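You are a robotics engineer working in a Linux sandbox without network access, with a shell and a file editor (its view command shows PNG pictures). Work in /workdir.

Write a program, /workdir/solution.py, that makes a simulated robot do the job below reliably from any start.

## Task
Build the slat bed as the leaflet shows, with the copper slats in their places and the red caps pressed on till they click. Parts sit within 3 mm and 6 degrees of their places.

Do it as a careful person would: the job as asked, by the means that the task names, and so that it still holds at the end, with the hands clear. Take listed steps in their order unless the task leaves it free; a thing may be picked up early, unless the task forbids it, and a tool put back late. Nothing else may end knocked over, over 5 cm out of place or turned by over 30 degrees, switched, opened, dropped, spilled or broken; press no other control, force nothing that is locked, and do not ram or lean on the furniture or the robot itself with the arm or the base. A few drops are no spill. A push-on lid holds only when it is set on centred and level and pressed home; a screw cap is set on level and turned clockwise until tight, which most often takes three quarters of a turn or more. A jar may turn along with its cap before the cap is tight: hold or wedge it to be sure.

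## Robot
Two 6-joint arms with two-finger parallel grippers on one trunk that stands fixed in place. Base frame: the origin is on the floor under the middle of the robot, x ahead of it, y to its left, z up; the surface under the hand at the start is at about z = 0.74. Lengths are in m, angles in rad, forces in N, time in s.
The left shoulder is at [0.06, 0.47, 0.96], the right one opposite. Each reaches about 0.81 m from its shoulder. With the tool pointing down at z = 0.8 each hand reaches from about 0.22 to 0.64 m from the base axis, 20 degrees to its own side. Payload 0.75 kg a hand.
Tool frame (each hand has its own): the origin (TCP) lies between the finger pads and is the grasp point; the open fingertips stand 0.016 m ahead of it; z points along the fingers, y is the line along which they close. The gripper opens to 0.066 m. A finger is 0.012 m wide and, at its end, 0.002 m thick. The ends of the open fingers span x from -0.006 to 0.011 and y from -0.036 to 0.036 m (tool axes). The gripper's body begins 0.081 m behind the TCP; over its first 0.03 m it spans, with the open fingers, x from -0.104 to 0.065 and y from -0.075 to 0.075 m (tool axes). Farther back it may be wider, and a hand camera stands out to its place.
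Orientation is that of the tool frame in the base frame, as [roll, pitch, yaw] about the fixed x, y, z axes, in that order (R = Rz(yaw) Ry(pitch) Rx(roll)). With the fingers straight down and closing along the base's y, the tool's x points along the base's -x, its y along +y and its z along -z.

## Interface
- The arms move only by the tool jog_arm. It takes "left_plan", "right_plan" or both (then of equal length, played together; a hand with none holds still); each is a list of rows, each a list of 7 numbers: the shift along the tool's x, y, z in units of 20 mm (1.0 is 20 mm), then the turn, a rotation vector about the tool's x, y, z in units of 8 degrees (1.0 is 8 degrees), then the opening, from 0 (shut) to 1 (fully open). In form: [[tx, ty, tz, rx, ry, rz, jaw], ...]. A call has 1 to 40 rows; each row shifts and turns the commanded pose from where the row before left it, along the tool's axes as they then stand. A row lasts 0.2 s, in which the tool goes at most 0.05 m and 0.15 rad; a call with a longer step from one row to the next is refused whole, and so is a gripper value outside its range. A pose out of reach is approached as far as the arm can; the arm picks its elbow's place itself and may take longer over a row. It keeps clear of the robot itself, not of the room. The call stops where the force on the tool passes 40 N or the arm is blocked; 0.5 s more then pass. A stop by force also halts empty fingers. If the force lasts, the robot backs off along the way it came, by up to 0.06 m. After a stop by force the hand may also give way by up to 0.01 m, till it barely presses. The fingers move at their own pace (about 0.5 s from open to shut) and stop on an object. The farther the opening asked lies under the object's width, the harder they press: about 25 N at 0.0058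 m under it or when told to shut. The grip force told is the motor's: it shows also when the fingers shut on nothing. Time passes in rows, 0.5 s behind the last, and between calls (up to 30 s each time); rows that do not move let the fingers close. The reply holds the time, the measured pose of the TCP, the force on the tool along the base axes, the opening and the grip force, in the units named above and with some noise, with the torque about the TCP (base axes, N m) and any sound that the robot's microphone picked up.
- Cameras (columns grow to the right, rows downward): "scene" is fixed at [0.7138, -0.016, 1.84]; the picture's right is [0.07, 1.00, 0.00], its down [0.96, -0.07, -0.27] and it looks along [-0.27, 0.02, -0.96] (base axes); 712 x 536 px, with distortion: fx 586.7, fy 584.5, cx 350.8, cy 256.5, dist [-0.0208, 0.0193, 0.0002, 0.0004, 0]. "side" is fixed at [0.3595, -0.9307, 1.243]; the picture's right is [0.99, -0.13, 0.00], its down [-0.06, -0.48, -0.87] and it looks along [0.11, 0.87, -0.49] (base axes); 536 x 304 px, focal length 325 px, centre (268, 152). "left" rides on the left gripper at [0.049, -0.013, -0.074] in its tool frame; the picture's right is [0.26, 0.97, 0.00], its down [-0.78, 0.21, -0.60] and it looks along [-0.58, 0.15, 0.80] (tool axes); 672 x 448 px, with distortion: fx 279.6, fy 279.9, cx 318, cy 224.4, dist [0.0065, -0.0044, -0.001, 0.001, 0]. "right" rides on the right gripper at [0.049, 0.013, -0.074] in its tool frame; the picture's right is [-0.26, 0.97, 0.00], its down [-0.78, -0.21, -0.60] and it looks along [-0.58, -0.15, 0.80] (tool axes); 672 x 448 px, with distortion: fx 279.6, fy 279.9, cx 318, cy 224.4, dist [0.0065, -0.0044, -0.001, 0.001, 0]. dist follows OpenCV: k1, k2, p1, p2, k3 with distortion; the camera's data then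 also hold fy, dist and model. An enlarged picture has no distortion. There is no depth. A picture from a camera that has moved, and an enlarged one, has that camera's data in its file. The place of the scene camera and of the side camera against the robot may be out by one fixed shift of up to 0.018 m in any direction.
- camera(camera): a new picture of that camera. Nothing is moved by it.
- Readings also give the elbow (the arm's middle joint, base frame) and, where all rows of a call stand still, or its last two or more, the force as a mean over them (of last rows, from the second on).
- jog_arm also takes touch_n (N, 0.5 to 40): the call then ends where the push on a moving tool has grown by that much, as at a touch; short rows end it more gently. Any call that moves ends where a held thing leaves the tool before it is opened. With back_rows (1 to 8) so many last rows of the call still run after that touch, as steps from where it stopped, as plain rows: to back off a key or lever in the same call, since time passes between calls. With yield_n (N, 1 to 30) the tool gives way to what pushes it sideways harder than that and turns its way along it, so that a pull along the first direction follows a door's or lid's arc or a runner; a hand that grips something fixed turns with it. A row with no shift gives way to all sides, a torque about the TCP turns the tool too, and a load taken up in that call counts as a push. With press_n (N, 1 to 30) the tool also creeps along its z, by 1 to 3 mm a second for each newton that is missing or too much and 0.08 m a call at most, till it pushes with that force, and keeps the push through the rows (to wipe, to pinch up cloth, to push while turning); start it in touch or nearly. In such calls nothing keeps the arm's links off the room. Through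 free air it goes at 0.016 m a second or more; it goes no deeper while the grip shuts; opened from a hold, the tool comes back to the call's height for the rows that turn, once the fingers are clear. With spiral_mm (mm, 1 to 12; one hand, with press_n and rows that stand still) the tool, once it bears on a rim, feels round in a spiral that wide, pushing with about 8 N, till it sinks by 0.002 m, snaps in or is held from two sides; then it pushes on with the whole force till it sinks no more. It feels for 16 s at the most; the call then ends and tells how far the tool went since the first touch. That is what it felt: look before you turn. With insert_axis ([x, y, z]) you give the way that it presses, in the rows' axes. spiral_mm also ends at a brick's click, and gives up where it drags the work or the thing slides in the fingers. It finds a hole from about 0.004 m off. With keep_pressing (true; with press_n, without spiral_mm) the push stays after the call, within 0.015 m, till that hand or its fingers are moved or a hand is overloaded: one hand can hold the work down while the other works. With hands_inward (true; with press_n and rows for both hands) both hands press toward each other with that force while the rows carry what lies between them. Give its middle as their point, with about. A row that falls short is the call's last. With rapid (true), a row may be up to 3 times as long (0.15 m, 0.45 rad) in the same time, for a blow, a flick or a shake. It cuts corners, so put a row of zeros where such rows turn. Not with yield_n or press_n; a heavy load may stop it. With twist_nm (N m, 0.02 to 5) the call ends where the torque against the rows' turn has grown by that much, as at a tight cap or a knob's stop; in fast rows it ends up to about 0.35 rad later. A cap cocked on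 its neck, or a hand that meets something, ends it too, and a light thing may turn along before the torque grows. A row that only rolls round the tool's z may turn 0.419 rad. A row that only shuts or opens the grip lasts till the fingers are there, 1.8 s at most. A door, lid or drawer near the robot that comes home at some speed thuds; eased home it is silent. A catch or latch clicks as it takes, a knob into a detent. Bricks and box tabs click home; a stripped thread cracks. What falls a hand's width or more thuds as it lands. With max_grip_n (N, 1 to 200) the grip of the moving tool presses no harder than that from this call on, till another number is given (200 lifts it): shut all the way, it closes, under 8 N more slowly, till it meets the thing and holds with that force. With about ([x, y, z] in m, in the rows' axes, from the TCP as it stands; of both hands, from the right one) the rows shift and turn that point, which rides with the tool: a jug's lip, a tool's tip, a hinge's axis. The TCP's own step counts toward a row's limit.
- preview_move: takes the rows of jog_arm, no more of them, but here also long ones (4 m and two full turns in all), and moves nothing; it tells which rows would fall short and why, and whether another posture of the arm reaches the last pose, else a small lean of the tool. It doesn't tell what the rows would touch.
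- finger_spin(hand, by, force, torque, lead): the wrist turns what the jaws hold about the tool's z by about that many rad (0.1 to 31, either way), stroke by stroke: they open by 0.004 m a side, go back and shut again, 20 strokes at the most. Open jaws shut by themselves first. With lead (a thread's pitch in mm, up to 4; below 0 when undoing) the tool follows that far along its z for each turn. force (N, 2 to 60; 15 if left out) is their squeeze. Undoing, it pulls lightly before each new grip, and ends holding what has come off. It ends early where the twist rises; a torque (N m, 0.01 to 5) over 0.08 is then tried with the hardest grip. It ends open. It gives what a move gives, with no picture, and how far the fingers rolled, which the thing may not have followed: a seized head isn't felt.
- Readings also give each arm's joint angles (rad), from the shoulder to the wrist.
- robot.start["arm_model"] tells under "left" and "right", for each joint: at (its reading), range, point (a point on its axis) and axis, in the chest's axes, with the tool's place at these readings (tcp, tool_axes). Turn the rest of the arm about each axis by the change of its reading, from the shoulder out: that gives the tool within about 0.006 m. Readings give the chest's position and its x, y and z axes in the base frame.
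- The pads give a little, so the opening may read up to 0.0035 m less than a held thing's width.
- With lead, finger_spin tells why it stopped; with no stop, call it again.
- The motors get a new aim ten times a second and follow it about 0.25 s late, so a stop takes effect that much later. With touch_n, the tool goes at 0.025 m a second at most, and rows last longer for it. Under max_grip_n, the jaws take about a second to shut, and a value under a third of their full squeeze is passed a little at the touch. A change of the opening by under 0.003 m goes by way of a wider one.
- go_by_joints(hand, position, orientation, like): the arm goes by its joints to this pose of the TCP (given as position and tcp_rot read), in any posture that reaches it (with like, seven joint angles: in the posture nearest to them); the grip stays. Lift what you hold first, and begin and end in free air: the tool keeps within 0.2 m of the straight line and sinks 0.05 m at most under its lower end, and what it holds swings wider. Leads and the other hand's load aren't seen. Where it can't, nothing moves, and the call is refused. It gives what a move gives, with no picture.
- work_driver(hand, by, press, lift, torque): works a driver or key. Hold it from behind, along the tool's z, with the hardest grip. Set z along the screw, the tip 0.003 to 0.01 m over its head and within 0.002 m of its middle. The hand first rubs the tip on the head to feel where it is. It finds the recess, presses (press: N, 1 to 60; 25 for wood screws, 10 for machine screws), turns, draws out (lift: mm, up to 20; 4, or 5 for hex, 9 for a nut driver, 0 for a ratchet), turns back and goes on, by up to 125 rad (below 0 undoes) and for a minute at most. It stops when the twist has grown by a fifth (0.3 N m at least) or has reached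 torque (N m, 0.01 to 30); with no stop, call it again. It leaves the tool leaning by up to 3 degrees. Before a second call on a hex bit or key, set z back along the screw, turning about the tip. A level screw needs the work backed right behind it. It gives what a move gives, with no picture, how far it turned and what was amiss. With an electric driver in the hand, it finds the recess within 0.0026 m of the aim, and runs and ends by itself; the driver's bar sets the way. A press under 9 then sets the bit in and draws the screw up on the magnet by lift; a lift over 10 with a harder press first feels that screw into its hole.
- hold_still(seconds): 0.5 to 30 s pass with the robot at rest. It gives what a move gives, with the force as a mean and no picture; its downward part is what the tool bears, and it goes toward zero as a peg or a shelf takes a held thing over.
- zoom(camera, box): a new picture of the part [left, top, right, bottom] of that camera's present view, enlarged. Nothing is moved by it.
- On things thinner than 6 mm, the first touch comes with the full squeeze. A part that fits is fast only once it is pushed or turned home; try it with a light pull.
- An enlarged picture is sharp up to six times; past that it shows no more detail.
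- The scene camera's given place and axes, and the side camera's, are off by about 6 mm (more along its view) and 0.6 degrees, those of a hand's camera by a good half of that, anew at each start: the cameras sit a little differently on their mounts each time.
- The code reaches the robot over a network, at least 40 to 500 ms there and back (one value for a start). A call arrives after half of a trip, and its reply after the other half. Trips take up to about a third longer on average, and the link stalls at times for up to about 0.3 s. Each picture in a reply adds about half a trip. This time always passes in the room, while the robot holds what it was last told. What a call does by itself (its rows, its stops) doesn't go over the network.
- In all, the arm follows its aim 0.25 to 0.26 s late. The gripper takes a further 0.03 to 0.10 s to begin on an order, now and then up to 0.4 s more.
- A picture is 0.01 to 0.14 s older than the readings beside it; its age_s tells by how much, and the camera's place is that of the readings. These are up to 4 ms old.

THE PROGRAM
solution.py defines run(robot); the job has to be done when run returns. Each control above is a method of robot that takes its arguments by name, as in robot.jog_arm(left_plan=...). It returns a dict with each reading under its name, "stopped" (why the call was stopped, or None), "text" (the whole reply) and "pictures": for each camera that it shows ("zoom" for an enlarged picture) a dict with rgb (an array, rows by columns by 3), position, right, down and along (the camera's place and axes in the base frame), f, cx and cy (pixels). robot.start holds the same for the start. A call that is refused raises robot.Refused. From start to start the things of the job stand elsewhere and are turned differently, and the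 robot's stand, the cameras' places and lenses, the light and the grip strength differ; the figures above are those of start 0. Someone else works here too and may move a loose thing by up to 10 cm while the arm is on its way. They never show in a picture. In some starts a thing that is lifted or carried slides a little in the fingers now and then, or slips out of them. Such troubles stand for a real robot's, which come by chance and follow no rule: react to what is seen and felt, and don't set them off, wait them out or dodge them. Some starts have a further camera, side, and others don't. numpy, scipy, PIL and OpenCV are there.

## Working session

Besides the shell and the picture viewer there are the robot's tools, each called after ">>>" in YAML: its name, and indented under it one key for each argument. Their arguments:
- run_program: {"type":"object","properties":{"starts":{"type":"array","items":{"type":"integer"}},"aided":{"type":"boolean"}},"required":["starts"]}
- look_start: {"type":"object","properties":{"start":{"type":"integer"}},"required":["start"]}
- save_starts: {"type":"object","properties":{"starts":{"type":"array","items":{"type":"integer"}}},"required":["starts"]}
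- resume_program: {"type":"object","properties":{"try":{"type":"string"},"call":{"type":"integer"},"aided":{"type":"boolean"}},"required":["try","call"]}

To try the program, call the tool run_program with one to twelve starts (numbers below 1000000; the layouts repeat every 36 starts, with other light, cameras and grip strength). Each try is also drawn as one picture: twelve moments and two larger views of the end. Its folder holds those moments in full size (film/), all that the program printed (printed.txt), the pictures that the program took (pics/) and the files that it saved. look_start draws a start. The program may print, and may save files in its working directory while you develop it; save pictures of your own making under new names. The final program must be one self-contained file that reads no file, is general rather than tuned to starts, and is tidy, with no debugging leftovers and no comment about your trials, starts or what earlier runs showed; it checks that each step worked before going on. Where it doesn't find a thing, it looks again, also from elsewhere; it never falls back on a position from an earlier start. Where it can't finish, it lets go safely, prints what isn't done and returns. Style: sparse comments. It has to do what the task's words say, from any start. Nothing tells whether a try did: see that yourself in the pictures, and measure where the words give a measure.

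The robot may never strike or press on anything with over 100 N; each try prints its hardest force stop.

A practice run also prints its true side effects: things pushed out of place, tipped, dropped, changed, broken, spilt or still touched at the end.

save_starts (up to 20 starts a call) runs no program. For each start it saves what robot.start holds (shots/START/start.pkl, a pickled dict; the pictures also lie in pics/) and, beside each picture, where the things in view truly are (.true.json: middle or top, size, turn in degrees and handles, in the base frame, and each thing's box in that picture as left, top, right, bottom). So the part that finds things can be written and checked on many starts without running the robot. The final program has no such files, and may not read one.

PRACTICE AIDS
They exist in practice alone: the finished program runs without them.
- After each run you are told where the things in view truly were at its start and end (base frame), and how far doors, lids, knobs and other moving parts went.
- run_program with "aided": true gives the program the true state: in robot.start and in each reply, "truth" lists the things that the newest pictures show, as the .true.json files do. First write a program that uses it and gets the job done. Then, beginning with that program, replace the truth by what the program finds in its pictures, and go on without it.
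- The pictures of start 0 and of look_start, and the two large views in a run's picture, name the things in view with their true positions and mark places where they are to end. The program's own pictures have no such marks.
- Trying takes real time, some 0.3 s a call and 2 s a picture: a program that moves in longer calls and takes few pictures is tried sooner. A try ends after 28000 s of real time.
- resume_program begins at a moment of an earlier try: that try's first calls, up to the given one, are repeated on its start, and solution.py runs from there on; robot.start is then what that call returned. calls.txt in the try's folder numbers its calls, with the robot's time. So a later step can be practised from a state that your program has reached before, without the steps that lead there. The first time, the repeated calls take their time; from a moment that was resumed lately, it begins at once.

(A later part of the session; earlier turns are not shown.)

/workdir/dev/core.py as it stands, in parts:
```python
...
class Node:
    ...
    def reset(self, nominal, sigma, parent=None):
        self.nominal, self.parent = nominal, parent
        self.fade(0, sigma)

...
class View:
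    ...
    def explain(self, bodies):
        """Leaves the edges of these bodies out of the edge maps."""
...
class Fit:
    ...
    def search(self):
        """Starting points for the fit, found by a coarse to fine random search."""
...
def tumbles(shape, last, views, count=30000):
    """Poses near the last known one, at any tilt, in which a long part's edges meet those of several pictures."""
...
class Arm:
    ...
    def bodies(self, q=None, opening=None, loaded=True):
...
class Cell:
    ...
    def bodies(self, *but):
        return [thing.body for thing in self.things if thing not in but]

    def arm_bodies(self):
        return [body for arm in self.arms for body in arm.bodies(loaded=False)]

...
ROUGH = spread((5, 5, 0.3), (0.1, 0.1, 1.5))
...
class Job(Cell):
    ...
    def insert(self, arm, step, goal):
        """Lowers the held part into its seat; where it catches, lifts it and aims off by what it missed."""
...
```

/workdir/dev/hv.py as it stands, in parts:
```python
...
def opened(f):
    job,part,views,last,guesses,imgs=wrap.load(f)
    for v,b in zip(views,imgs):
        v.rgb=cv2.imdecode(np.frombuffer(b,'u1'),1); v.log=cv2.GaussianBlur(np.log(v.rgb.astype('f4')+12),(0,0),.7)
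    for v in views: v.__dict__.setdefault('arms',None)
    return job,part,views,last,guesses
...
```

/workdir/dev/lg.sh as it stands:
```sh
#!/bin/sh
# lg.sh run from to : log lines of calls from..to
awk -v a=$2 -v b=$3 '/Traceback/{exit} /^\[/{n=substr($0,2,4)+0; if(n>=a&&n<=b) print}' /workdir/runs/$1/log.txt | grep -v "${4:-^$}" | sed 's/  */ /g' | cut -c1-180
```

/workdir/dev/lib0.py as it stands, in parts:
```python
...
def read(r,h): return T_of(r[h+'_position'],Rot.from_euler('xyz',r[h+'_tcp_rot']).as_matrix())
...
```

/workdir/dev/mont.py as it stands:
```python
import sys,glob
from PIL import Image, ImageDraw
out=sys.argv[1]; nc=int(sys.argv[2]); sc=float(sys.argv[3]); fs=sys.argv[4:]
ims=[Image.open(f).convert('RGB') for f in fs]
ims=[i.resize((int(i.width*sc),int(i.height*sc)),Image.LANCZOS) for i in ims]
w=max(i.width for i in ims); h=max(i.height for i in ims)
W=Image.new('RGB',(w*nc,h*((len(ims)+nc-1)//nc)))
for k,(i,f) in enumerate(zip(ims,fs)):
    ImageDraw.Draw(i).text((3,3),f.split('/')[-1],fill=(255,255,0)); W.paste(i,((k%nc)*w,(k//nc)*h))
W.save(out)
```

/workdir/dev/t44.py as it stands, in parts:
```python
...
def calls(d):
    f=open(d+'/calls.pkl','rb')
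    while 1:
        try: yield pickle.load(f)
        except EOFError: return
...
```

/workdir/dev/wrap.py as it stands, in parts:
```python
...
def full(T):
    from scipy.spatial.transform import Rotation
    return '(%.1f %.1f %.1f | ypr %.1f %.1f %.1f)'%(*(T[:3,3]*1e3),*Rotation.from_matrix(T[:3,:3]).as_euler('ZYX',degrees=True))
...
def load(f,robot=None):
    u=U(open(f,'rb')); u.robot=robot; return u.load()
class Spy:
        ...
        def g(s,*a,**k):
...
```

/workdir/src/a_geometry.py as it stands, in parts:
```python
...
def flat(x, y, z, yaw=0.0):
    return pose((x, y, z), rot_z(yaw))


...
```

```bash
cd /workdir; F=runs/030_start59/f; ls $F | grep -E "^(0259|0263|0281|0286|0304|04[1-9])" | grep jpg | tr '\n' ' '; PYTHONPATH=$PYTHONPATH:dev python dev/mont.py v/a.png 3 0.8 $F/0259_092.jpg $F/0263_094.jpg $F/0281_098.jpg $F/0281_099.jpg $F/0286_101.jpg $F/0304_103.jpg $F/0304_104.jpg $F/0304_105.jpg; sh dev/lg.sh 030_start59 410 445 'jog' | sed 's/stops so far.*//'
```

```text
0259_091.jpg 0259_092.jpg 0259_093.jpg 0263_094.jpg 0263_095.jpg 0281_098.jpg 0281_099.jpg 0281_100.jpg 0286_101.jpg 0304_103.jpg 0304_104.jpg 0304_105.jpg 0411_137.jpg 0418_138.jpg 0418_139.jpg 0418_140.jpg 0423_141.jpg 0430_142.jpg 0430_143.jpg 0430_144.jpg 0435_145.jpg 0442_146.jpg 0442_147.jpg 0442_148.jpg 0444_149.jpg 0456_150.jpg 0463_151.jpg 0463_152.jpg 0463_153.jpg 0468_154.jpg 0475_155.jpg 0475_156.jpg 0475_157.jpg 0480_158.jpg 0487_159.jpg 0487_160.jpg 0487_161.jpg 0492_162.jpg 0499_163.jpg 0499_164.jpg 0499_165.jpg [ 411] fit 0411_137 scene f1405 frame:0.80/563 co:0.70/131 co:0.70/135 st:0.85/118 st:0.84/119 st:0.86/117 z2=25 d [-0.1 0. 0. ] (414.0 -89.5 740.0 | -7.4 t0.1) 0.4s
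[ 411] hunt steel slat
[ 412] watch left steel slat 
[ 414] watch right steel slat 
[ 418] fit 0418_138 scene f1700 steel slat:0.77/153 z2=0 d [ 0. 0. -0.1] (366.3 27.7 742.0 | 159.1 t72.3) 0.0s
[ 418] fit 0418_139 left f280 steel slat:0.71/93 z2=0 d [ 0. -0. -0.] (366.3 27.7 742.1 | 159.1 t72.5) 0.0s
[ 418] fit 0418_140 right f603 steel slat:0.80/98 z2=0 d [ 0. -0. 0.] (366.3 27.7 742.1 | 159.0 t72.6) 0.0s
[ 418] -> hunt (np.True_, '(366.3 27.7 742.1 | ypr 159.0 -0.1 72.6)', False)
[ 418] route steel slat (530.1 -104.7 769.5 | 82.6 t0.1)
[ 418] -> route None
[ 418] TROUBLE no way to take a steel slat to its place
[ 418] recover
[ 423] fit 0423_141 scene f1404 frame:0.81/564 co:0.70/131 co:0.72/135 st:0.87/118 st:0.87/119 st:0.87/117 z2=15 d [-0. 0. 0.] (413.9 -89.6 740.0 | -7.4 t0.1) 0.5s
[ 423] hunt steel slat
[ 424] watch left steel slat 
[ 426] watch right steel slat 
[ 430] fit 0430_142 scene f1680 steel slat:0.76/153 z2=0 d [ 0. 0. -0.1] (366.0 27.6 742.1 | 159.0 t72.9) 0.0s
[ 430] fit 0430_143 left f280 steel slat:0.73/98 z2=0 d [ 0. -0. -0.1] (366.0 27.6 742.1 | 159.0 t73.1) 0.0s
[ 430] fit 0430_144 right f594 steel slat:0.79/98 z2=0 d [0. 0. 0.] (366.0 27.6 742.2 | 159.0 t73.0) 0.0s
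[ 430] -> hunt (np.True_, '(366.0 27.6 742.2 | ypr 159.0 0.1 73.0)', False)
[ 430] fit steel slat
[ 430] route steel slat (529.6 -104.6 769.6 | 82.6 t0.1)
[ 430] -> route None
[ 430] route steel slat 
[ 430] -> route None
[ 430] route steel slat (529.6 -104.6 769.6 | 82.6 t0.1)
[ 430] -> route None
[ 430] TROUBLE no way to take a steel slat to its place
[ 430] recover
[ 435] fit 0435_145 scene f1404 frame:0.82/564 co:0.73/131 co:0.73/134 st:0.87/117 st:0.87/119 st:0.88/117 z2=13 d [-0. 0. 0.] (413.6 -89.5 740.0 | -7.4 t0.1) 0.2s
[ 435] hunt steel slat
[ 436] watch left steel slat 
[ 438] watch right steel slat 
[ 442] fit 0442_146 scene f1680 steel slat:0.75/153 z2=0 d [ 0. 0. -0.1] (365.8 27.7 741.7 | 159.0 t72.2) 0.0s
[ 442] fit 0442_147 left f280 steel slat:0.71/98 z2=0 d [ 0. -0. -0.1] (365.8 27.7 741.7 | 159.0 t72.5) 0.0s
[ 442] fit 0442_148 right f593 steel slat:0.80/97 z2=0 d [ 0. -0. 0.] (365.8 27.7 741.8 | 159.0 t72.3) 0.0s
[ 442] -> hunt (np.True_, '(365.8 27.7 741.8 | ypr 159.0 0.0 72.4)', False)
[ 442] fit steel slat
[ 442] route steel slat (529.4 -104.5 769.6 | 82.6 t0.1)
[ 442] -> route None
[ 442] route steel slat 
[ 442] -> route None
[ 442] stand_up steel slat
[ 442] poise left steel slat (74.0 15.8 15.0 | 0.0 t72.4)
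[ 444] fit 0444_149 left f280 steel slat:0.76/115 z2=1 d [-0.4 -0.7 -0.2] (365.3 27.0 741.6 | 159.1 t72.5) 0.2s
```

View /workdir/v/a.png

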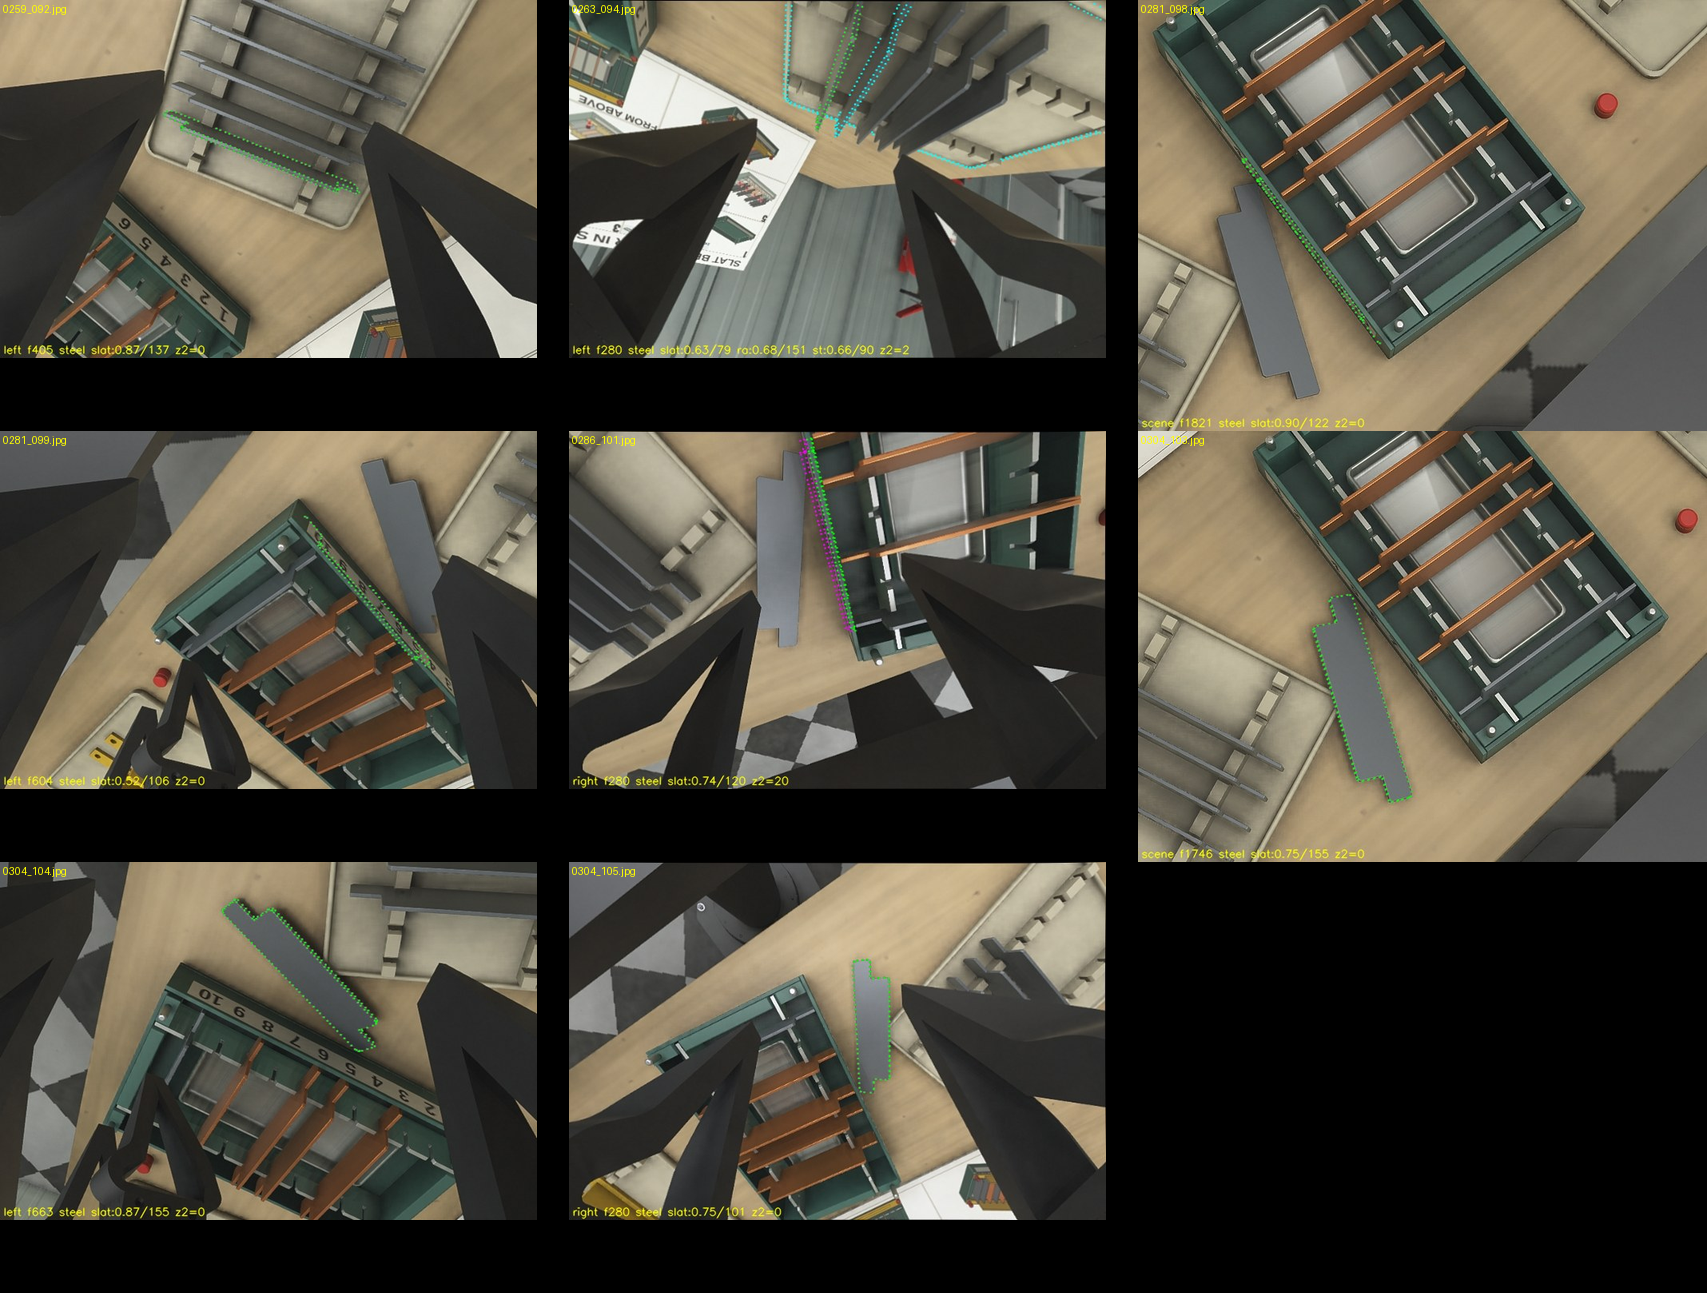

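```bash
cd /workdir; cat > dev/t50.py <<'E'
import glob,re,collections,numpy as np
R=collections.defaultdict(list)
for f in sorted(glob.glob('runs/0[2-3]*/log.txt')):
    L=open(f).read().split('\n'); cur=None; fits=[]
    for l in L:
        if ' calibrate' in l: break
        m=re.search(r'locate (\w+)',l)
        if m: cur=m.group(1); fits=[]; R[cur].append((f[5:-8],fits))
        elif ' fit ' in l and cur:
            sh=[float(x) for x in re.findall(r':(\d\.\d\d)/',l)]
            fits.append((sh[0],round(np.mean(sh[1:]),2) if sh[1:] else None,int(re.search(r'z2=(\d+)',l).group(1))))
for k,v in R.items():
    last=np.array([f[-1][0] for _,f in v if f]); print(k,len(v),np.percentile(last,[0,5,25,50,100]).round(2), 'contents',np.percentile([f[-1][1] or 0 for _,f in v if f],[0,5,25,50,100]).round(2),'z2',np.percentile([f[-1][2] for _,f in v if f],[50,95,100]))
    for n,f in v:
        if len(f)!=1 or f[-1][0]<np.percentile(last,3): print('   ',n,f)
E
python dev/t50.py; sh dev/lg.sh 030_start157 0 12
```

```text
[ 0] survey
[ 1] . go_ l n0 F[1.8 7. 2.5] o65.9 
[ 2] . go_ r n0 F[ 0.1 -7.7 3.3] o66.0 
[ 3] find frame tray rack
[ 4] locate frame 
[ 5] fit 0005_001 scene f1298 frame:0.87/556 z2=1 d [ 0.9 0.8 -0. ] (469.2 -3.9 740.0 | -2.6 t0.0) 0.3s
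[ 5] locate tray 
[ 6] fit 0006_002 scene f1202 tray:0.79/342 co:0.77/233 co:0.72/234 z2=3 d [ -2.7 -10. 0. ] (489.3 -387.0 740.0 | 0.4 t0.0) 0.6s
[ 6] locate rack 
[ 7] fit 0007_003 scene f1353 rack:0.43/310 sl:0.27/112 sl:0.76/122 sl:0.84/144 sl:0.78/111 sl:0.82/110 z2=10 d [-2. 1.3 -0. ] (472.1 225.0 740.0 | -0.2 t0.1) 0.5s
[ 8] fit 0008_004 scene f1492 rack:0.52/261 sl:0.64/100 sl:0.23/123 sl:0.14/121 sl:0.37/121 sl:0.37/121 z2=38 d [7. 3.1 0.1] (560.1 -380.9 740.1 | 0.1 t0.1) 0.7s
[ 9] find pan fence fence
[ 10] locate pan 
[ 11] fit 0011_005 scene f1991 pan:0.45/329 z2=1 d [2.6 1.3 0. ] (475.6 248.3 740.0 | -0.5 t0.0) 0.3s
[ 12] fit 0012_006 scene f2029 pan:0.61/288 z2=15 d [ 1.8 -18.5 -0. ] (472.7 150.5 740.0 | -0.2 t0.0) 0.2s
[ 12] locate fence 
[ 12] locate fence Traceback (most recent call last):
  File "/workdir/dev/t50.py", line 11, in <module>
    fits.append((sh[0],round(np.mean(sh[1:]),2) if sh[1:] else None,int(re.search(r'z2=(\d+)',l).group(1))))
                 ~~^^^
IndexError: list index out of range
```

```bash
cd /workdir; sed -i "s/elif ' fit ' in l and cur:/elif re.search(r' fit \\\\d',l) and cur and 'z2=' in l:/; s/if ' calibrate' in l: break/if ' calibrate' in l or 'resume' in l: break/" dev/t50.py; python dev/t50.py | cut -c1-200
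```

```text
frame 48 [0.76 0.78 0.81 0.84 0.92] contents [0. 0. 0. 0. 0.] z2 [1. 2. 2.]
    028_start122 [(0.76, None, 1)]
tray 48 [0.69 0.69 0.71 0.73 0.81] contents [0.64 0.65 0.72 0.76 0.87] z2 [2.5 7.  8. ]
rack 48 [0.52 0.64 0.66 0.7  0.77] contents [0.35 0.82 0.86 0.87 0.92] z2 [ 4.  6. 38.]
    023_start50 [(0.26, np.float64(0.15), 9), (0.74, np.float64(0.87), 2)]
    028_start121 [(0.62, np.float64(0.88), 5)]
    030_start157 [(0.43, np.float64(0.69), 10), (0.52, np.float64(0.35), 38)]
pan 48 [0.54 0.58 0.62 0.64 0.78] contents [0. 0. 0. 0. 0.] z2 [ 2.    5.65 15.  ]
    026_start83 [(0.56, None, 3)]
    028_start127 [(0.35, None, 0), (0.62, None, 2)]
    028_start154 [(0.38, None, 2), (0.68, None, 3)]
    030_start157 [(0.45, None, 1), (0.61, None, 15)]
    030_start163 [(0.54, None, 5)]
fence 106 [0.75 0.81 0.87 0.92 0.96] contents [0. 0. 0. 0. 0.] z2 [0. 1. 1.]
    026_start82 [(0.76, None, 0)]
    028_start125 [(0.76, None, 0)]
    028_start154 [(0.75, None, 1)]
    030_start157 []
    030_start157 []
    030_start157 []
    030_start157 []
    030_start157 []
    030_start157 []
    030_start157 []
    030_start157 []
    030_start157 []
    030_start157 []
    030_start157 []
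    030_start157 []
cap 69 [0.   0.73 0.78 0.81 0.9 ] contents [0. 0. 0. 0. 0.] z2 [0. 1. 1.]
    023_start37 []
    023_start37 []
    023_start37 [(0.0, None, 0), (0.0, None, 0)]
    023_start37 [(0.0, None, 0)]
    023_start37 []
```

```bash
cd /workdir; cat dev/dry.py; cat dev/t42.py; grep -h -B1 -- "-> route" runs/02[3-9]*/log.txt runs/030*/log.txt | grep -A1 "route comb" | grep -- "->" | sed "s/.*-> route//; s/, '[0-9.]*')/)/g; s/ l-*[0-9]*//g; s/'//g; s/left, //g; s/right, //g; s/x-/x/g" | sort | uniq -c | sort -rn
```

```text
"""Kinematic dry run of the whole job on the saved layouts: planning only."""
import os
os.environ['OMP_NUM_THREADS']=os.environ['OPENBLAS_NUM_THREADS']='1'
import traceback,sys,pickle,time,collections; sys.path.insert(0,'/workdir/dev')
from core import *; import core; from lay import layout
np.set_printoptions(suppress=True,linewidth=220,precision=1)
def fmt(T): return '(%.0f %.0f %.0f)'%(*(T[:2,3]*1e3),np.degrees(yaw_of(T)))
class R:
    class Refused(Exception): pass
class Dry(Job):
    def __init__(s,n,jitter=0):
        r=R(); r.start=pickle.load(open(f'/workdir/shots/{n}/start.pkl','rb')); super().__init__(r)
        s.n=n; s.rows=0; s.notes=[]; s.costs=[]; s.hits=collections.Counter(); s.check=True; s.thick=0
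        rng=np.random.default_rng(n+100*jitter)
        if jitter:
            for a in s.arms: s.world.x[a.joints.slots]=rng.normal(size=6)*[.005,.008,.008,.02,.04,.04]; s.world.x[a.base.slots]=rng.normal(size=6)*spread(4,.3)
    def survey(s):
        L=layout(s.n); v=View(s.pictures['scene'],s.scene); s.edge=Chart(v,0).table_edge(); s.adrift=False
        P=lambda a:flat(a[0],a[1],TABLE,np.radians(a[2]))
        c1=max(L['slat comb'],key=lambda a:a[1]); S=np.array(L['steel slat']+L['copper slat'])
        s.frame=s.add('frame',FRAME,P(L['slat frame'][0]),ROUGH)
        s.tray=s.add('tray',TRAY,P(c1)@flat(0,-.1075,0),ROUGH); s.rack=s.add('rack',RACK,P((*S[:,:2].mean(0),S[0,2])),ROUGH)
        for y in TRAY_COMBS: s.add('comb',COMB.shape,seat(0,y,HOLDER_FLOOR),IN_HOLDER,COMB,s.tray.node)
        for i,y in enumerate(NOTCHES): s.add('copper slat' if i>5 else 'steel slat',SLAT.shape,seat(0,y,HOLDER_FLOOR),IN_HOLDER,SLAT,s.rack.node)
        s.bounds=[s.backdrop(s.frame.T[1,3]-.34)]
        s.add('pan',PAN.shape,s.grounded(P(L['slag pan'][0])),ROUGH,PAN)
        for f in L['fence']: s.add('fence',FENCE.shape,s.grounded(P(f)),ROUGH,FENCE)
        caps=list(pickle.load(open('/workdir/dev/caps.pkl','rb'))[s.n]); s.edge=min([.225,.275,.325,.375],key=lambda e:abs(e-s.edge))
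        if s.n==10: caps.append(flat(.715,-.44,TABLE))
        for i in range(4-len(caps)): caps.append(s.grounded(s.tray.T@flat(-.1+.06*i,-.18,0))); s.notes.append('fakecap')
        for T in caps:
            T=flat(*T[:3,3],yaw_of(s.tray.T)); L=inv(s.tray.T)@T
            if T[2,3]<TABLE+.001:
                for k in (0,1):
                    if abs(L[1-k,3])<TRAY.high[1-k] and abs(L[k,3])<TRAY.high[k]+.009: L[k,3]=np.sign(L[k,3])*(TRAY.high[k]+.009)
            s.add('cap',CAP.shape,s.tray.T@L,ROUGH,CAP)
        if os.environ.get('L'):
            rng=np.random.default_rng(s.n+int(os.environ['L'])*100); c=s.parts('cap')[0 if s.n==19 else rng.integers(4)]
            yaw=-1.4 if s.n==19 else rng.uniform(-np.pi,np.pi); head=s.n%4==0
            c.node.reset(flat(*c.T[:3,3],yaw)@(ON_HEAD if head else ON_SIDE),ROUGH); s.notes.append('HEAD' if head else 'LY%.0f'%np.degrees(yaw))
            s.todo=s.todo[:3]+s.todo[-6:]; s.things=[t for t in s.things if t.kind is not SLAT]
        s.close_bounds()
        for a in s.arms: a.joints.q=a.rest; a.aim_at(a.rest)
    def shoot(s,*a,**k): return None
    def match(s,*a,**k): return True
    def jump(s,arm,q): arm.joints.q=q
    def inspect(s,*a): pass
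    def sits(s,part,step): return super().sits(part,step) or (sys._getframe(1).f_code.co_name=='verify' and abs(s.offsets(part,step.seat)[:,2]).max()<.004)
    def send(s,aims,wait=0,**k):
        for arm,a in aims.items():
            if len(a): arm.joints.q=a[-1]+trail(a[-1]).mean(0); arm.aim_at(a[-1])
        if s.part and sys._getframe(1).f_code.co_name=='press': s.part.clicked=True
    def move(s,arm,postures,opening=None,**k):
        if opening is not None: arm.asked=opening; arm.opening=opening or s.thick*MM
        s.rows+=len(postures)+5
        who=sys._getframe(1).f_code.co_name
        if s.check and who in('travel',):
            for q in postures[::2]:
                B=arm.bodies(q,loaded=False)
                for t in s.things:
                    if t is not arm.held and t is not s.part and gap(B,[t.body],.001)<0: s.hits[t.name+':'+sys._getframe(2).f_code.co_name+str(len(s.todo))]+=1
        if len(postures): arm.joints.q=postures[-1]; arm.aim_at(postures[-1])
    def grasp(s,arm,thing,turn,grip): s.thick=grip.spot.width; super().grasp(arm,thing,turn,grip)
    def find_caps(s): pass
    def relay(s,cap,goal):
        r=super().relay(cap,goal); s.notes.append('Rnone' if not r else 'Rpin' if s.part.node.parent else 'Rtab'); return r
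    def route(s,part,goal,start=None,limit=np.inf):
        r=super().route(part,goal,start,limit)
        if r and start is None: s.costs.append((part.name.split()[-1][:2],len(r),r[-1].end.cost))
        return r
    def slide(s,goal):
        team=s.sliding_grips(goal); s.notes.append(f"slide{len(team)} {fmt(s.frame.T)}>{fmt(goal)}"); start=s.frame.T
        team=[(a,0,start@t@g.T) for a,t,g in team]
        for arm,_,tool in team: s.poise(arm,s.frame,inv(start)@tool); arm.busy=True
        s.frame.node.reset(goal,ROUGH)
        for arm,_,tool in team: arm.joints.q=arm.need(goal@inv(start)@tool); arm.opening=.022; s.move(arm,s.rise(arm)); arm.busy=False
    def recover(s):
        if sys._getframe(1).f_code.co_name!='stand_cap': raise Stop()
        s.park()
    def set_down(s,arm,T):
        s.notes.append('%s>%s%s'%(arm.side[0],'up' if T[2,2]>.5 else 'side',(T[:2,3]*1e3).round())); super().set_down(arm,T)
    def attempt(s,action,*args):
        try: return action(*args)
        except Trouble as e: raise Stop(f'{e} @{len(s.todo)} '+'<'.join(f.name for f in traceback.extract_tb(e.__traceback__)[:0:-1]))
class Stop(Exception): pass
def one(n,jitter=0):
    j=Dry(n,jitter); t=time.time(); res='ok'
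    try: j.build()
    except (Stop,Trouble) as e: res='FAIL '+str(e)
    worst={}
    for k,l,c in j.costs: worst[k]=max(worst.get(k,0),c)
    near=j.frame.box()[:,0].min()-j.edge
    return f"{n:2d} {res} {' '.join(j.notes)} edge{near*1e3:+.0f} ho{sum(l>1 for _,l,_ in j.costs)} "+' '.join(f'{k}{c:.1f}' for k,c in worst.items())+f" rows{j.rows} {dict(j.hits) or ''} {time.time()-t:.0f}s",j
def line(a): return one(*a)[0]
if __name__=='__main__':
    jit=int(os.environ.get('J',0))
    with multiprocessing.Pool(2) as p:
        for l in p.imap(line,[(n,jit) for n in (list(map(int,sys.argv[1:])) or range(36))]): print(l,flush=True)
import sys; sys.path.insert(0,'dev')
import wrap; from wrap import *
f=sys.argv[1]
job,view,things,png=load(f); rgb=cv2.imdecode(np.frombuffer(png,'u1'),1)
view.rgb=rgb; view.log=cv2.GaussianBlur(np.log(rgb.astype('f4')+12),(0,0),.7); view.maps={}
osolve=Fit.solve
def solve(s):
    for z in [s.z]+s.search():
        s.put(z); a=s.refine(4); b=s.refine(2.5); print('%.2f %.2f z2 %.0f %.0f'%(a,b,z@z,s.z@s.z),{t.name:round(v,2) for t,v in s.share.items()})
    s.put(s.z*0); s.sample()
Fit.solve=solve
fit=job.fit_to(view,things); overlay(fit,'v/a.png')
     50  None
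     41  [(x0 t16)]
      8  [(23)]
      6  [(x45 t16), (x0 t16)]
      4  [(x26 t16)]
      3  [(x26 t16), (x52 t16)]
      3  [(24)]
      2  [(x26 t0E), (x26 t16)]
      1  [(x52 t16), (x26 t16)]
      1  [(41), (31)]
      1  [(25)]
      1  [(22)]
```

```bash
cd /workdir; for f in $(grep -l -E "route \[.*x-?(26|45|52) l-?[0-9]+ t16" runs/0[1-3]*/log.txt); do echo "== $f"; awk '/ fit comb/{on=1} / fit copper/{on=0} on' $f | grep -E -- "-> route \[|-> inspect|TROUBLE|comb:.*t[0-9.]+\)" | grep -v "fit.*frame:\|fit.*tray:" | awk '/route/{print; n=0; next} n<6 && !/inspect/{n++; match($0,/\|.*\)/); printf " %s%s", substr($4,1,1), substr($0,RSTART+1,RLENGTH-2)} /TROUBLE/{print}' | sed 's/  */ /g; s/ [-0-9.]* t/:/g' | cut -c1-230; echo; done 2>&1 | head -90
```

```text
== runs/025_start36/log.txt
[ 103] -> route [('right', 'x0 l10 t16', '0.2')]
 0:0.3 d[ 111] TROUBLE dropped
 0:84.0 0:83.9[ 124] -> route [('right', 'x26 l-10 t0E', '0.2'), ('left', 'x-26 l10 t16', '0.4')]
 0:84.6 0:44.0 0:42.8 0:0.4 0:0.3 0:0.1[ 149] -> route [('right', 'x0 l10 t16', '0.0')]
 0:0.3 0:0.5 0:0.6 0:0.6 0:0.1 0:0.1

== runs/025_start40/log.txt
[ 115] -> route [('right', 'x52 l-20 t16', '0.1'), ('left', 'x26 l-20 t16', '0.5')]
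 0:0.2 0:0.1 d[ 124] TROUBLE dropped
 0:89.5 0:89.7[ 139] -> route [('right', 'x-26 l10 t0E', '0.1'), ('left', 'x-26 l10 t16', '0.4')]
 0:89.9 0:45.6 0:0.7 0:0.7 0:0.7 0:3.1[ 180] -> route [('right', 'x0 l10 t16', '0.0')]
 0:0.4 0:0.5 0:0.3 0:0.3 0:0.3 0:0.3

== runs/026_start74/log.txt
[ 95] -> route [('right', 'x26 l-20 t16', '0.5')]
 0:0.1 0:0.7 0:0.6 0:0.7 0:0.7 0:0.2[ 113] -> route [('right', 'x0 l0 t16', '0.0')]
 0:0.3 0:0.3 0:0.2 0:0.4 0:0.3 0:0.2

== runs/026_start80/log.txt
[ 91] -> route [('right', 'x-26 l28 t16', '1.5')]
 0:0.5 0:0.3 0:0.2 0:0.2 0:5.4 0:5.4[ 115] -> route [('right', 'x0 l0 t16', '0.0')]
 0:0.4 0:0.6 0:0.6 0:0.6 0:0.6 0:0.6

== runs/026_start81/log.txt
[ 93] -> route [('right', 'x26 l-20 t16', '0.1'), ('left', 'x52 l-20 t16', '1.5')]
 0:0.1 0:0.2 0:0.5 0:0.3 0:0.4 0:0.3[ 123] -> route [('right', 'x0 l0 t16', '0.0')]
 0:0.2 0:0.5 0:0.7 0:0.7 0:4.3 0:4.3

== runs/028_start121/log.txt
[ 91] -> route [('right', 'x-26 l28 t16', '1.3')]
 0:0.1 0:0.9 0:0.9 0:0.5 0:0.5 0:0.9[ 136] -> route [('right', 'x0 l0 t16', '0.0')]
 0:0.0 0:0.3 0:0.4 0:0.3 0:0.2 0:0.3

== runs/028_start123/log.txt
[ 104] -> route [('right', 'x26 l-20 t16', '0.1'), ('left', 'x52 l-20 t16', '1.5')]
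 0:0.1 0:0.4 0:0.6 0:0.2 0:0.3 0:0.2[ 139] -> route [('right', 'x0 l0 t16', '0.0')]
 0:0.2 0:0.1 0:0.5 0:0.4 0:0.1 0:0.1

== runs/028_start154/log.txt
[ 93] -> route [('right', 'x-26 l28 t16', '1.5')]
 0:0.4 0:0.1 0:0.6 0:0.6 0:0.7 0:0.9[ 118] -> route [('right', 'x0 l0 t16', '0.0')]
 0:0.5 0:0.7 0:0.2 0:0.2 0:0.7 0:0.7

== runs/030_start57/log.txt
[ 95] -> route [('right', 'x26 l-20 t16', '0.3'), ('left', 'x52 l-20 t16', '1.5')]
 0:0.1 0:0.1 0:3.7 0:4.1 0:0.5 0:15.7[ 128] TROUBLE the left hand cannot reach [0.4 0.1 0.8]
[ 133] -> route [('left', 'x45 l-64 t16', '0.5'), ('right', 'x0 l0 t16', '0.0')]
 0:0.1 0:7.0 t[ 139] TROUBLE the comb is not where it was
[ 145] -> route [('left', 'x45 l-64 t16', '0.5'), ('right', 'x0 l0 t16', '0.0')]
 0:1.0 0:4.3 t[ 151] TROUBLE the comb is not where it was
[ 157] -> route [('left', 'x45 l-64 t16', '0.5'), ('right', 'x0 l-10 t16', '0.0')]
 0:1.0 0:1.6 t[ 163] TROUBLE the comb is not where it was
[ 169] -> route [('left', 'x45 l-64 t16', '0.5'), ('right', 'x0 l-10 t16', '0.0')]
 0:1.5 0:6.5 t[ 175] TROUBLE the comb is not where it was
[ 181] -> route [('left', 'x45 l-64 t16', '0.2'), ('right', 'x0 l10 t16', '0.0')]
 s[ 182] TROUBLE stopped in row 27 (left hand): the arm was blocked; the commanded pose is now the measured one
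[ 188] -> route [('left', 'x45 l-64 t16', '0.2'), ('right', 'x0 l10 t16', '0.0')]
 s[ 189] TROUBLE stopped in row 29 (left hand): the arm was blocked; the commanded pose is now the measured one
```

```bash
cd /workdir; cat > dev/t51.py <<'E'
import pickle,glob,numpy as np
for d in sorted(glob.glob('runs/02[68]_*')+glob.glob('runs/030*')):
    f=open(d+'/calls.pkl','rb'); g=[]
    try:
        while True:
            n,name,a,r,_=pickle.load(f)
            for h in('left','right'):
                if 0.002<r.get(h+'_opening',1)<0.0045 and r[h+'_grasp_force']>5: g.append(r[h+'_grasp_force'])
    except EOFError: pass
    if g: print(d[5:],'%.1f'%np.median(g),end='; ')
E
python dev/t51.py; echo; sh dev/lg.sh 030_start57 95 140 'hol\|miss' | cut -c1-150
```

```text
026_start74 25.0; 026_start77 21.0; 026_start78 33.0; 026_start80 33.0; 026_start81 33.0; 026_start83 33.0; 026_start84 33.0; 028_start121 23.0; 028_start122 26.9; 028_start123 33.0; 028_start124 32.0; 028_start125 33.0; 028_start126 32.9; 028_start154 24.0; 030_start161 33.0; 030_start163 32.9; 030_start56 23.0; 030_start57 23.9; 030_start59 25.0; 030_start60 33.1; 030_start94 30.0; 
[ 95] fit 0095_037 right f280 pan:0.76/224 fr:0.81/327 z2=3 d [0.1 0.3 0.1] (400.9 -23.5 746.5 | 152.0 t0.2) 0.3s
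[ 95] -> inspect (-0.0 -0.2 7.1 | -179.8 t0.1) doubt 0.31
[ 95] fit comb
[ 95] route comb (426.5 24.3 748.7 | -28.2 t0.1)
[ 95] -> route [('right', 'x26 l-20 t16', '0.3'), ('left', 'x52 l-20 t16', '1.5')]
[ 95] take right comb (0.0 0.0 0.0 | 180.0 t0.0) 
[ 95] poise right comb (-32.2 0.0 32.5 | -0.0 t20.0)
[ 96] . jog r n14 F[ 7.2 6.1 -3.1] o66.2 err [0.7 0.3 1.6]
[ 97] fit 0097_038 right f280 comb:0.60/188 tr:0.65/111 co:0.62/177 z2=2 d [ 0.6 0.4 -0. ] (492.7 -219.9 749.4 | -0.4 t0.1) 0.2s
[ 97] fit 0097_039 right f280 comb:0.61/188 tr:0.65/111 co:0.62/177 z2=3 d [ 0.6 0.6 -0.2] (492.7 -219.7 749.2 | -0.4 t0.1) 0.1s
[ 97] grasp right comb (0.0 0.0 0.0 | 180.0 t0.0) 
[ 98] . jog r n14 F[-5.8 -3. 3.7] o19.6 err [-0.2 0.5 0.9]
[ 99] . jog r n4 F[-7.8 -4.4 3.7] o3.9 
[ 100] . jog r n40 F[-7.3 -6.5 -5. ] o3.8 
[ 101] . jog r n18 F[-6.1 -8.1 -4.1] o3.8 err [ 0.9 -1. -1.1]
[ 101] take left comb (0.0 0.0 0.0 | 180.0 t0.0) 
[ 101] poise left comb (-58.2 0.0 32.5 | -0.0 t20.0)
[ 102] . jog l n37 F[-4.8 11.8 -1.7] o65.9 err [ 0.1 -0.1 -1.8]
[ 104] fit 0104_040 left f280 comb:0.58/174 z2=6 d [ 1.3 -1. -4.1] (323.1 -81.4 851.3 | -29.6 t3.7) 0.2s
[ 104] fit 0104_041 left f280 comb:0.59/173 z2=2 d [ 1.3 -1.2 -4.2] (323.1 -81.6 851.3 | -29.6 t4.1) 0.2s
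[ 104] grasp left comb (0.0 0.0 0.0 | 180.0 t0.0) 
[ 105] . jog l n14 F[-2.7 8.8 0.7] o20.6 err [-0.9 0.4 -0.9]
[ 106] . jog l n4 F[-2.5 7.5 1.5] o3.9 
[ 107] . jog r n4 F[-5.3 -4.3 -0.8] o19.7 
[ 108] . jog r n9 F[ 0.7 -0.9 -4. ] o19.7 err [ 0.1 -0.4 1.3]
[ 108] insert left comb (0.0 54.0 9.1 | 180.0 t0.0)
[ 109] . jog l n17 F[-6.3 3.7 3.8] o3.7 err [-9.4 -3.6 0.3]
[ 109] watch right comb 
[ 110] . jog r n34 F[ 7.1 2.9 -2.2] o66.3 err [0.7 0.3 1.1]
[ 110] inspect left comb
[ 112] fit 0112_042 right f627 comb:0.20/295 fr:0.64/349 z2=2 d [ 0.7 -0.4 0.6] (417.6 21.5 800.9 | 152.1 t0.5) 0.4s
[ 112] fit 0112_043 right f627 comb:0.65/297 fr:0.70/329 z2=16 d [ -7.3 3.8 -13.3] (409.6 25.7 787.0 | 152.3 t15.7) 0.2s
[ 112] fit 0112_044 right f627 comb:0.65/297 fr:0.70/329 z2=5 d [ -7.3 3.8 -13.3] (409.6 25.8 787.0 | 152.3 t15.8) 0.2s
[ 114] fit 0114_045 left f280 comb:0.59/180 fr:0.90/167 z2=1 d [ 0. 0.3 -0.1] (409.5 26.5 786.5 | 152.5 t15.9) 0.2s
[ 114] fit 0114_046 left f280 comb:0.59/180 fr:0.90/167 z2=1 d [ 0. 0.3 -0.1] (409.5 26.6 786.4 | 152.5 t15.9) 0.2s
[ 114] fit 0114_047 left f280 comb:0.59/180 fr:0.90/167 z2=1 d [ 0. 0.4 -0.1] (409.5 26.6 786.5 | 152.6 t15.9) 0.2s
[ 114] -> inspect (-16.1 47.9 46.7 | -179.3 t15.9) doubt 0.39
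[ 115] . jog l n12 F[-12.1 10.1 13.6] o4.1 err [-12.1 -6.2 3.5]
[ 115] inspect left comb
[ 117] fit 0117_048 right f632 comb:0.39/267 fr:0.69/320 z2=15 d [-4.1 2.2 -6.5] (409.8 20.0 771.1 | 151.6 t5.1) 0.4s
[ 117] fit 0117_049 right f632 comb:0.62/264 fr:0.69/336 z2=6 d [-5.4 3.3 -6.8] (408.5 21.1 770.8 | 151.6 t8.2) 0.3s
[ 117] fit 0117_050 right f632 comb:0.62/266 fr:0.69/337 z2=2 d [-5.4 3.4 -6.9] (408.5 21.2 770.8 | 151.7 t8.2) 0.2s
[ 119] fit 0119_051 left f280 comb:0.25/229 fr:0.87/144 z2=1 d [-0.2 0. 0.2] (408.4 21.0 771.0 | 151.7 t8.3) 0.3s
[ 119] fit 0119_052 left f280 comb:0.27/232 fr:0.87/143 z2=1 d [-0.3 0.3 0.3] (408.3 21.2 771.1 | 151.8 t8.6) 0.2s
[ 119] fit 0119_053 left f280 comb:0.38/245 fr:0.88/141 z2=6 d [-15.4 7.3 -10.2] (393.2 28.3 760.6 | 150.9 t27.9) 0.3s
[ 121] fit 0121_054 scene f2824 comb:0.47/223 fr:0.81/452 z2=6 d [ 0.3 1. -0.6] (408.9 21.8 770.2 | 151.9 t8.3) 0.2s
[ 121] fit 0121_055 scene f2824 comb:0.72/212 fr:0.82/452 z2=8 d [-3.7 2.9 -4.4] (404.9 23.7 766.4 | 152.1 t14.3) 0.1s
[ 121] fit 0121_056 scene f2824 comb:0.76/215 fr:0.81/452 z2=5 d [-2.7 2.9 -2.9] (405.9 23.7 767.9 | 152.5 t13.2) 0.2s
[ 121] -> inspect (-14.4 43.5 30.4 | -180.0 t8.4) doubt 0.33
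[ 122] . jog l n9 F[-4.9 -3. -5.9] o4.2 err [-14.8 -8.2 -0.9]
[ 122] inspect left comb
[ 124] fit 0124_057 right f621 comb:0.20/250 fr:0.63/382 z2=2 d [-0.1 -0. 1. ] (415.9 16.9 802.9 | 151.2 t1.0) 0.4s
[ 124] fit 0124_058 right f621 comb:0.60/258 fr:0.68/367 z2=16 d [ -8. 4.5 -11.3] (408.0 21.4 790.6 | 151.0 t15.7) 0.3s
[ 124] fit 0124_059 right f621 comb:0.60/262 fr:0.68/367 z2=5 d [ -8.1 4.8 -11.4] (407.9 21.7 790.5 | 151.2 t15.8) 0.2s
[ 126] fit 0126_060 left f280 comb:0.14/238 fr:0.81/143 z2=1 d [ 0. -0.3 0.4] (416.6 17.4 802.5 | 151.2 t1.1) 0.2s
[ 126] fit 0126_061 left f280 comb:0.21/238 fr:0.80/146 z2=6 d [ -4. 2. -10.9] (412.6 19.6 791.2 | 151.2 t7.4) 0.2s
[ 126] fit 0126_062 left f280 comb:0.22/246 fr:0.83/142 z2=5 d [ -8.2 4. -11.5] (408.4 21.6 790.5 | 150.6 t16.1) 0.2s
[ 128] fit 0128_063 scene f2795 comb:0.18/220 fr:0.81/482 z2=1 d [ 0. 0.6 -1.6] (417.1 18.8 800.9 | 151.3 t1.4) 0.2s
[ 128] fit 0128_064 scene f2795 comb:0.70/215 fr:0.80/487 z2=32 d [-12.1 7. -15.7] (404.9 25.2 786.8 | 151.5 t21.8) 0.2s
[ 128] fit 0128_065 scene f2795 comb:0.63/216 fr:0.80/487 z2=8 d [-13. 8.2 -12.6] (404.0 26.5 789.9 | 151.9 t21.0) 0.2s
[ 128] -> inspect (-20.9 45.3 50.1 | -180.0 t21.1) doubt 1.24
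[ 128] TROUBLE the left hand cannot reach [0.4 0.1 0.8]
[ 128] recover
[ 129] . jog r n39 F[-0.1 -2.3 -3.6] o66.3 err [ 0.7 -0.5 -1.3]
[ 130] . jog l n40 F[ 9.6 1.5 -3. ] o3.9 
[ 131] . jog l n31 F[-0.1 2.1 -6.3] o3.9 err [-0.1 -1.5 -3.2]
[ 133] fit 0133_066 scene f1967 frame:0.84/607 pa:0.74/298 z2=0 d [ 0. -0. -0.] (401.1 -23.3 739.7 | -28.2 t0.1) 0.1s
[ 133] fit comb
[ 133] route comb (426.6 24.3 748.9 | -28.2 t0.1)
[ 133] -> route None
[ 133] route comb 
[ 133] -> route [('left', 'x45 l-64 t16', '0.5'), ('right', 'x0 l0 t16', '0.0')]
[ 134] . jog l n40 F[-7.3 6.3 -0.1] o3.9 
[ 135] . jog l n6 F[-6.9 6.5 -0.2] o3.9 err [-0.2 1.5 -3.5]
[ 135] take right comb (0.0 0.0 0.0 | 180.0 t0.0) 
[ 135] poise right comb (-3.0 0.0 32.5 | -0.0 t0.0)
[ 136] . jog r n40 F[-7.6 -7.6 -3.4] o66.3 
[ 137] . jog r n7 F[-7. -8.7 -2.2] o66.3 err [ 0.2 -0.9 -0.2]
[ 139] fit 0139_067 right f280 comb:0.43/190 z2=7 d [-1.7 -0.4 0.7] (389.1 -79.7 855.1 | 89.1 t0.1) 0.2s
[ 139] fit 0139_068 right f280 comb:0.58/189 z2=15 d [-2.8 -4.1 -8.5] (388.1 -83.4 845.9 | 88.5 t7.0) 0.2s
[ 139] TROUBLE the comb is not where it was
[ 139] recover
[ 140] . jog r n40 F[ 1.5 -8.1 1.4] o66.3 
```

```bash
cd /workdir; cat dev/hid.py; cat dev/ed.py; ls runs/*/hunt_*.pkl | wc -l
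```

```text
"""hid.py out half size ncols hunt.pkl... : runs identify again and draws the result"""
import sys,time; sys.path.insert(0,'/workdir/dev')
from hv import *; import core
half,size,n=float(sys.argv[2]),int(sys.argv[3]),int(sys.argv[4]); tiles=[]
for f in sys.argv[5:]:
    job,part,views,last,guesses=opened(f)
    for v in views: v.__dict__.setdefault('arms',None)
    guesses=[g[:2] for g in guesses]
    core.DEBUG=[]; t=time.time(); ok=job.identify(part,views,last,guesses)
    print(f[13:-4],part.name,ok,wrap.full(part.T),part.node.parent is not None,'%.0fs'%(time.time()-t),' '.join('%.2f'%r for r in core.DEBUG))
    ts=[]
    for v in views:
        at=carry(part.T if ok else last,part.shape.box.mean(0)); im,u0,s=crop(v,at,half,size)
        pts=v.outline(part,job.bodies()+(v.arms or job.arm_bodies()),3)[0]
        for u in v.pixel(carry(part.T,pts)): cv2.circle(im,tuple(np.round(((u-u0)*s+size/2)*16).astype(int).tolist()),9,(0,255,0),-1,cv2.LINE_AA,4)
        ts.append(im)
    cv2.putText(ts[0],f[13:-4],(2,12),0,.4,(0,255,255)); tiles+=(ts+[np.zeros_like(ts[0])]*3)[:3]
sheet(tiles,n,sys.argv[1])
import glob
def sub(a,b,n=1):
    hits=[f for f in sorted(glob.glob('/workdir/src/*.py')) if a in open(f).read()]
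    assert len(hits)==1,(hits,a)
    s=open(hits[0]).read(); assert n!=1 or s.count(a)==1,('twice',a); open(hits[0],'w').write(s.replace(a,b))
def between(a,b,new):
    hits=[f for f in sorted(glob.glob('/workdir/src/*.py')) if a in open(f).read()]
    assert len(hits)==1,(hits,a)
    s=open(hits[0]).read(); i=s.index(a); j=s.index(b,i+1) if b else len(s); open(hits[0],'w').write(s[:i]+new+s[j:])
106
```

```bash
cd /workdir; cat dev/hv.py | head -40; cat > dev/t52.py <<'E'
import sys,time; sys.path.insert(0,'/workdir/dev')
from hv import *; import core
job,part,views,last,guesses=opened(sys.argv[1])
print('last',wrap.full(last),[wrap.full(g[0]) for g in guesses],len(views))
part.node.reset(flat(0,0,0),ROUGH)
for v in views: v.explain(job.bodies()+(v.arms or job.arm_bodies()))
for T in tumbles(part.shape,last,views): print(wrap.full(T))
E
PYTHONPATH=$PYTHONPATH:dev python dev/t52.py runs/030_start59/hunt_0281.pkl; sh dev/lg.sh 030_start59 265 267
```

```text
"""hv.py out half scale ncols hunt.pkl... : crops of the hunt's views round the last place"""
import sys; sys.path.insert(0,'/workdir/dev')
import wrap, cv2, numpy as np
from core import *
def opened(f):
    job,part,views,last,guesses,imgs=wrap.load(f)
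    for v,b in zip(views,imgs):
        v.rgb=cv2.imdecode(np.frombuffer(b,'u1'),1); v.log=cv2.GaussianBlur(np.log(v.rgb.astype('f4')+12),(0,0),.7)
    for v in views: v.__dict__.setdefault('arms',None)
    return job,part,views,last,guesses
def crop(v,at,half,size,im=None):
    u=v.pixel(at); r=v.f*half/carry(inv(v.node.T),at)[2]; s=size/(2*r)
    return cv2.warpAffine(v.rgb if im is None else im,np.array([[s,0,size/2-s*u[0]],[0,s,size/2-s*u[1]]]),(size,size),flags=cv2.INTER_CUBIC)[...,::-1].copy(),u,s
def sheet(tiles,n,out):
    h,w=tiles[0].shape[:2]; W=np.zeros((-(-len(tiles)//n)*h,n*w,3),'u1')
    for k,t in enumerate(tiles): W[k//n*h:k//n*h+h,k%n*w:k%n*w+w]=t
    cv2.imwrite(out,W)
if __name__=='__main__':
    half,size,n=float(sys.argv[2]),int(sys.argv[3]),int(sys.argv[4]); tiles=[]
    for f in sys.argv[5:]:
        job,part,views,last,guesses=opened(f)
        ts=[crop(v,last[:3,3]+(0,0,.008),half,size)[0] for v in views]
        cv2.putText(ts[0],f[13:-4],(2,12),0,.4,(0,255,255)); tiles+=(ts+[np.zeros_like(ts[0])]*3)[:3]
    sheet(tiles,n,sys.argv[1])
last (340.8 -65.0 740.0 | ypr 1.6 0.0 0.0) ['(340.8 -65.0 740.0 | ypr 1.6 0.0 0.0)', '(0.5 -91.6 9.0 | ypr -0.1 0.1 -6.3)'] 3
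(413.8 0.9 760.3 | ypr -7.8 -2.0 -18.5)
(380.2 4.3 753.3 | ypr -8.8 4.5 -16.0)
(391.9 1.6 753.2 | ypr -7.9 -0.3 -18.7)
(380.6 4.2 755.5 | ypr -6.9 -4.0 -17.3)
(405.2 1.1 757.9 | ypr -7.4 -2.2 -18.6)
(372.0 6.8 758.3 | ypr -10.5 8.8 -17.3)
(366.2 6.0 755.7 | ypr -7.0 -3.6 -18.1)
(402.8 1.5 756.6 | ypr -6.6 -3.9 -17.4)
(415.3 -0.0 759.2 | ypr -7.1 -6.5 -18.6)
(418.6 0.1 760.6 | ypr -7.3 -4.5 -6.6)
[ 265] . jog l n4 F[-6. 7.1 3.1] o2.7 
[ 266] . jog l n20 F[ 4. -16.9 -1.5] o0.0 stopped in row 18 (left hand): the held thing left the tool; the commanded pose is now the measured one 
[ 266] TROUBLE stopped in row 18 (left hand): the held thing left the tool; the commanded pose is now the measured one
[ 266] recover
[ 267] . jog l n4 F[ 0.9 -2.2 -3.7] o6.2 err [20. 15.3 -9.9]
```

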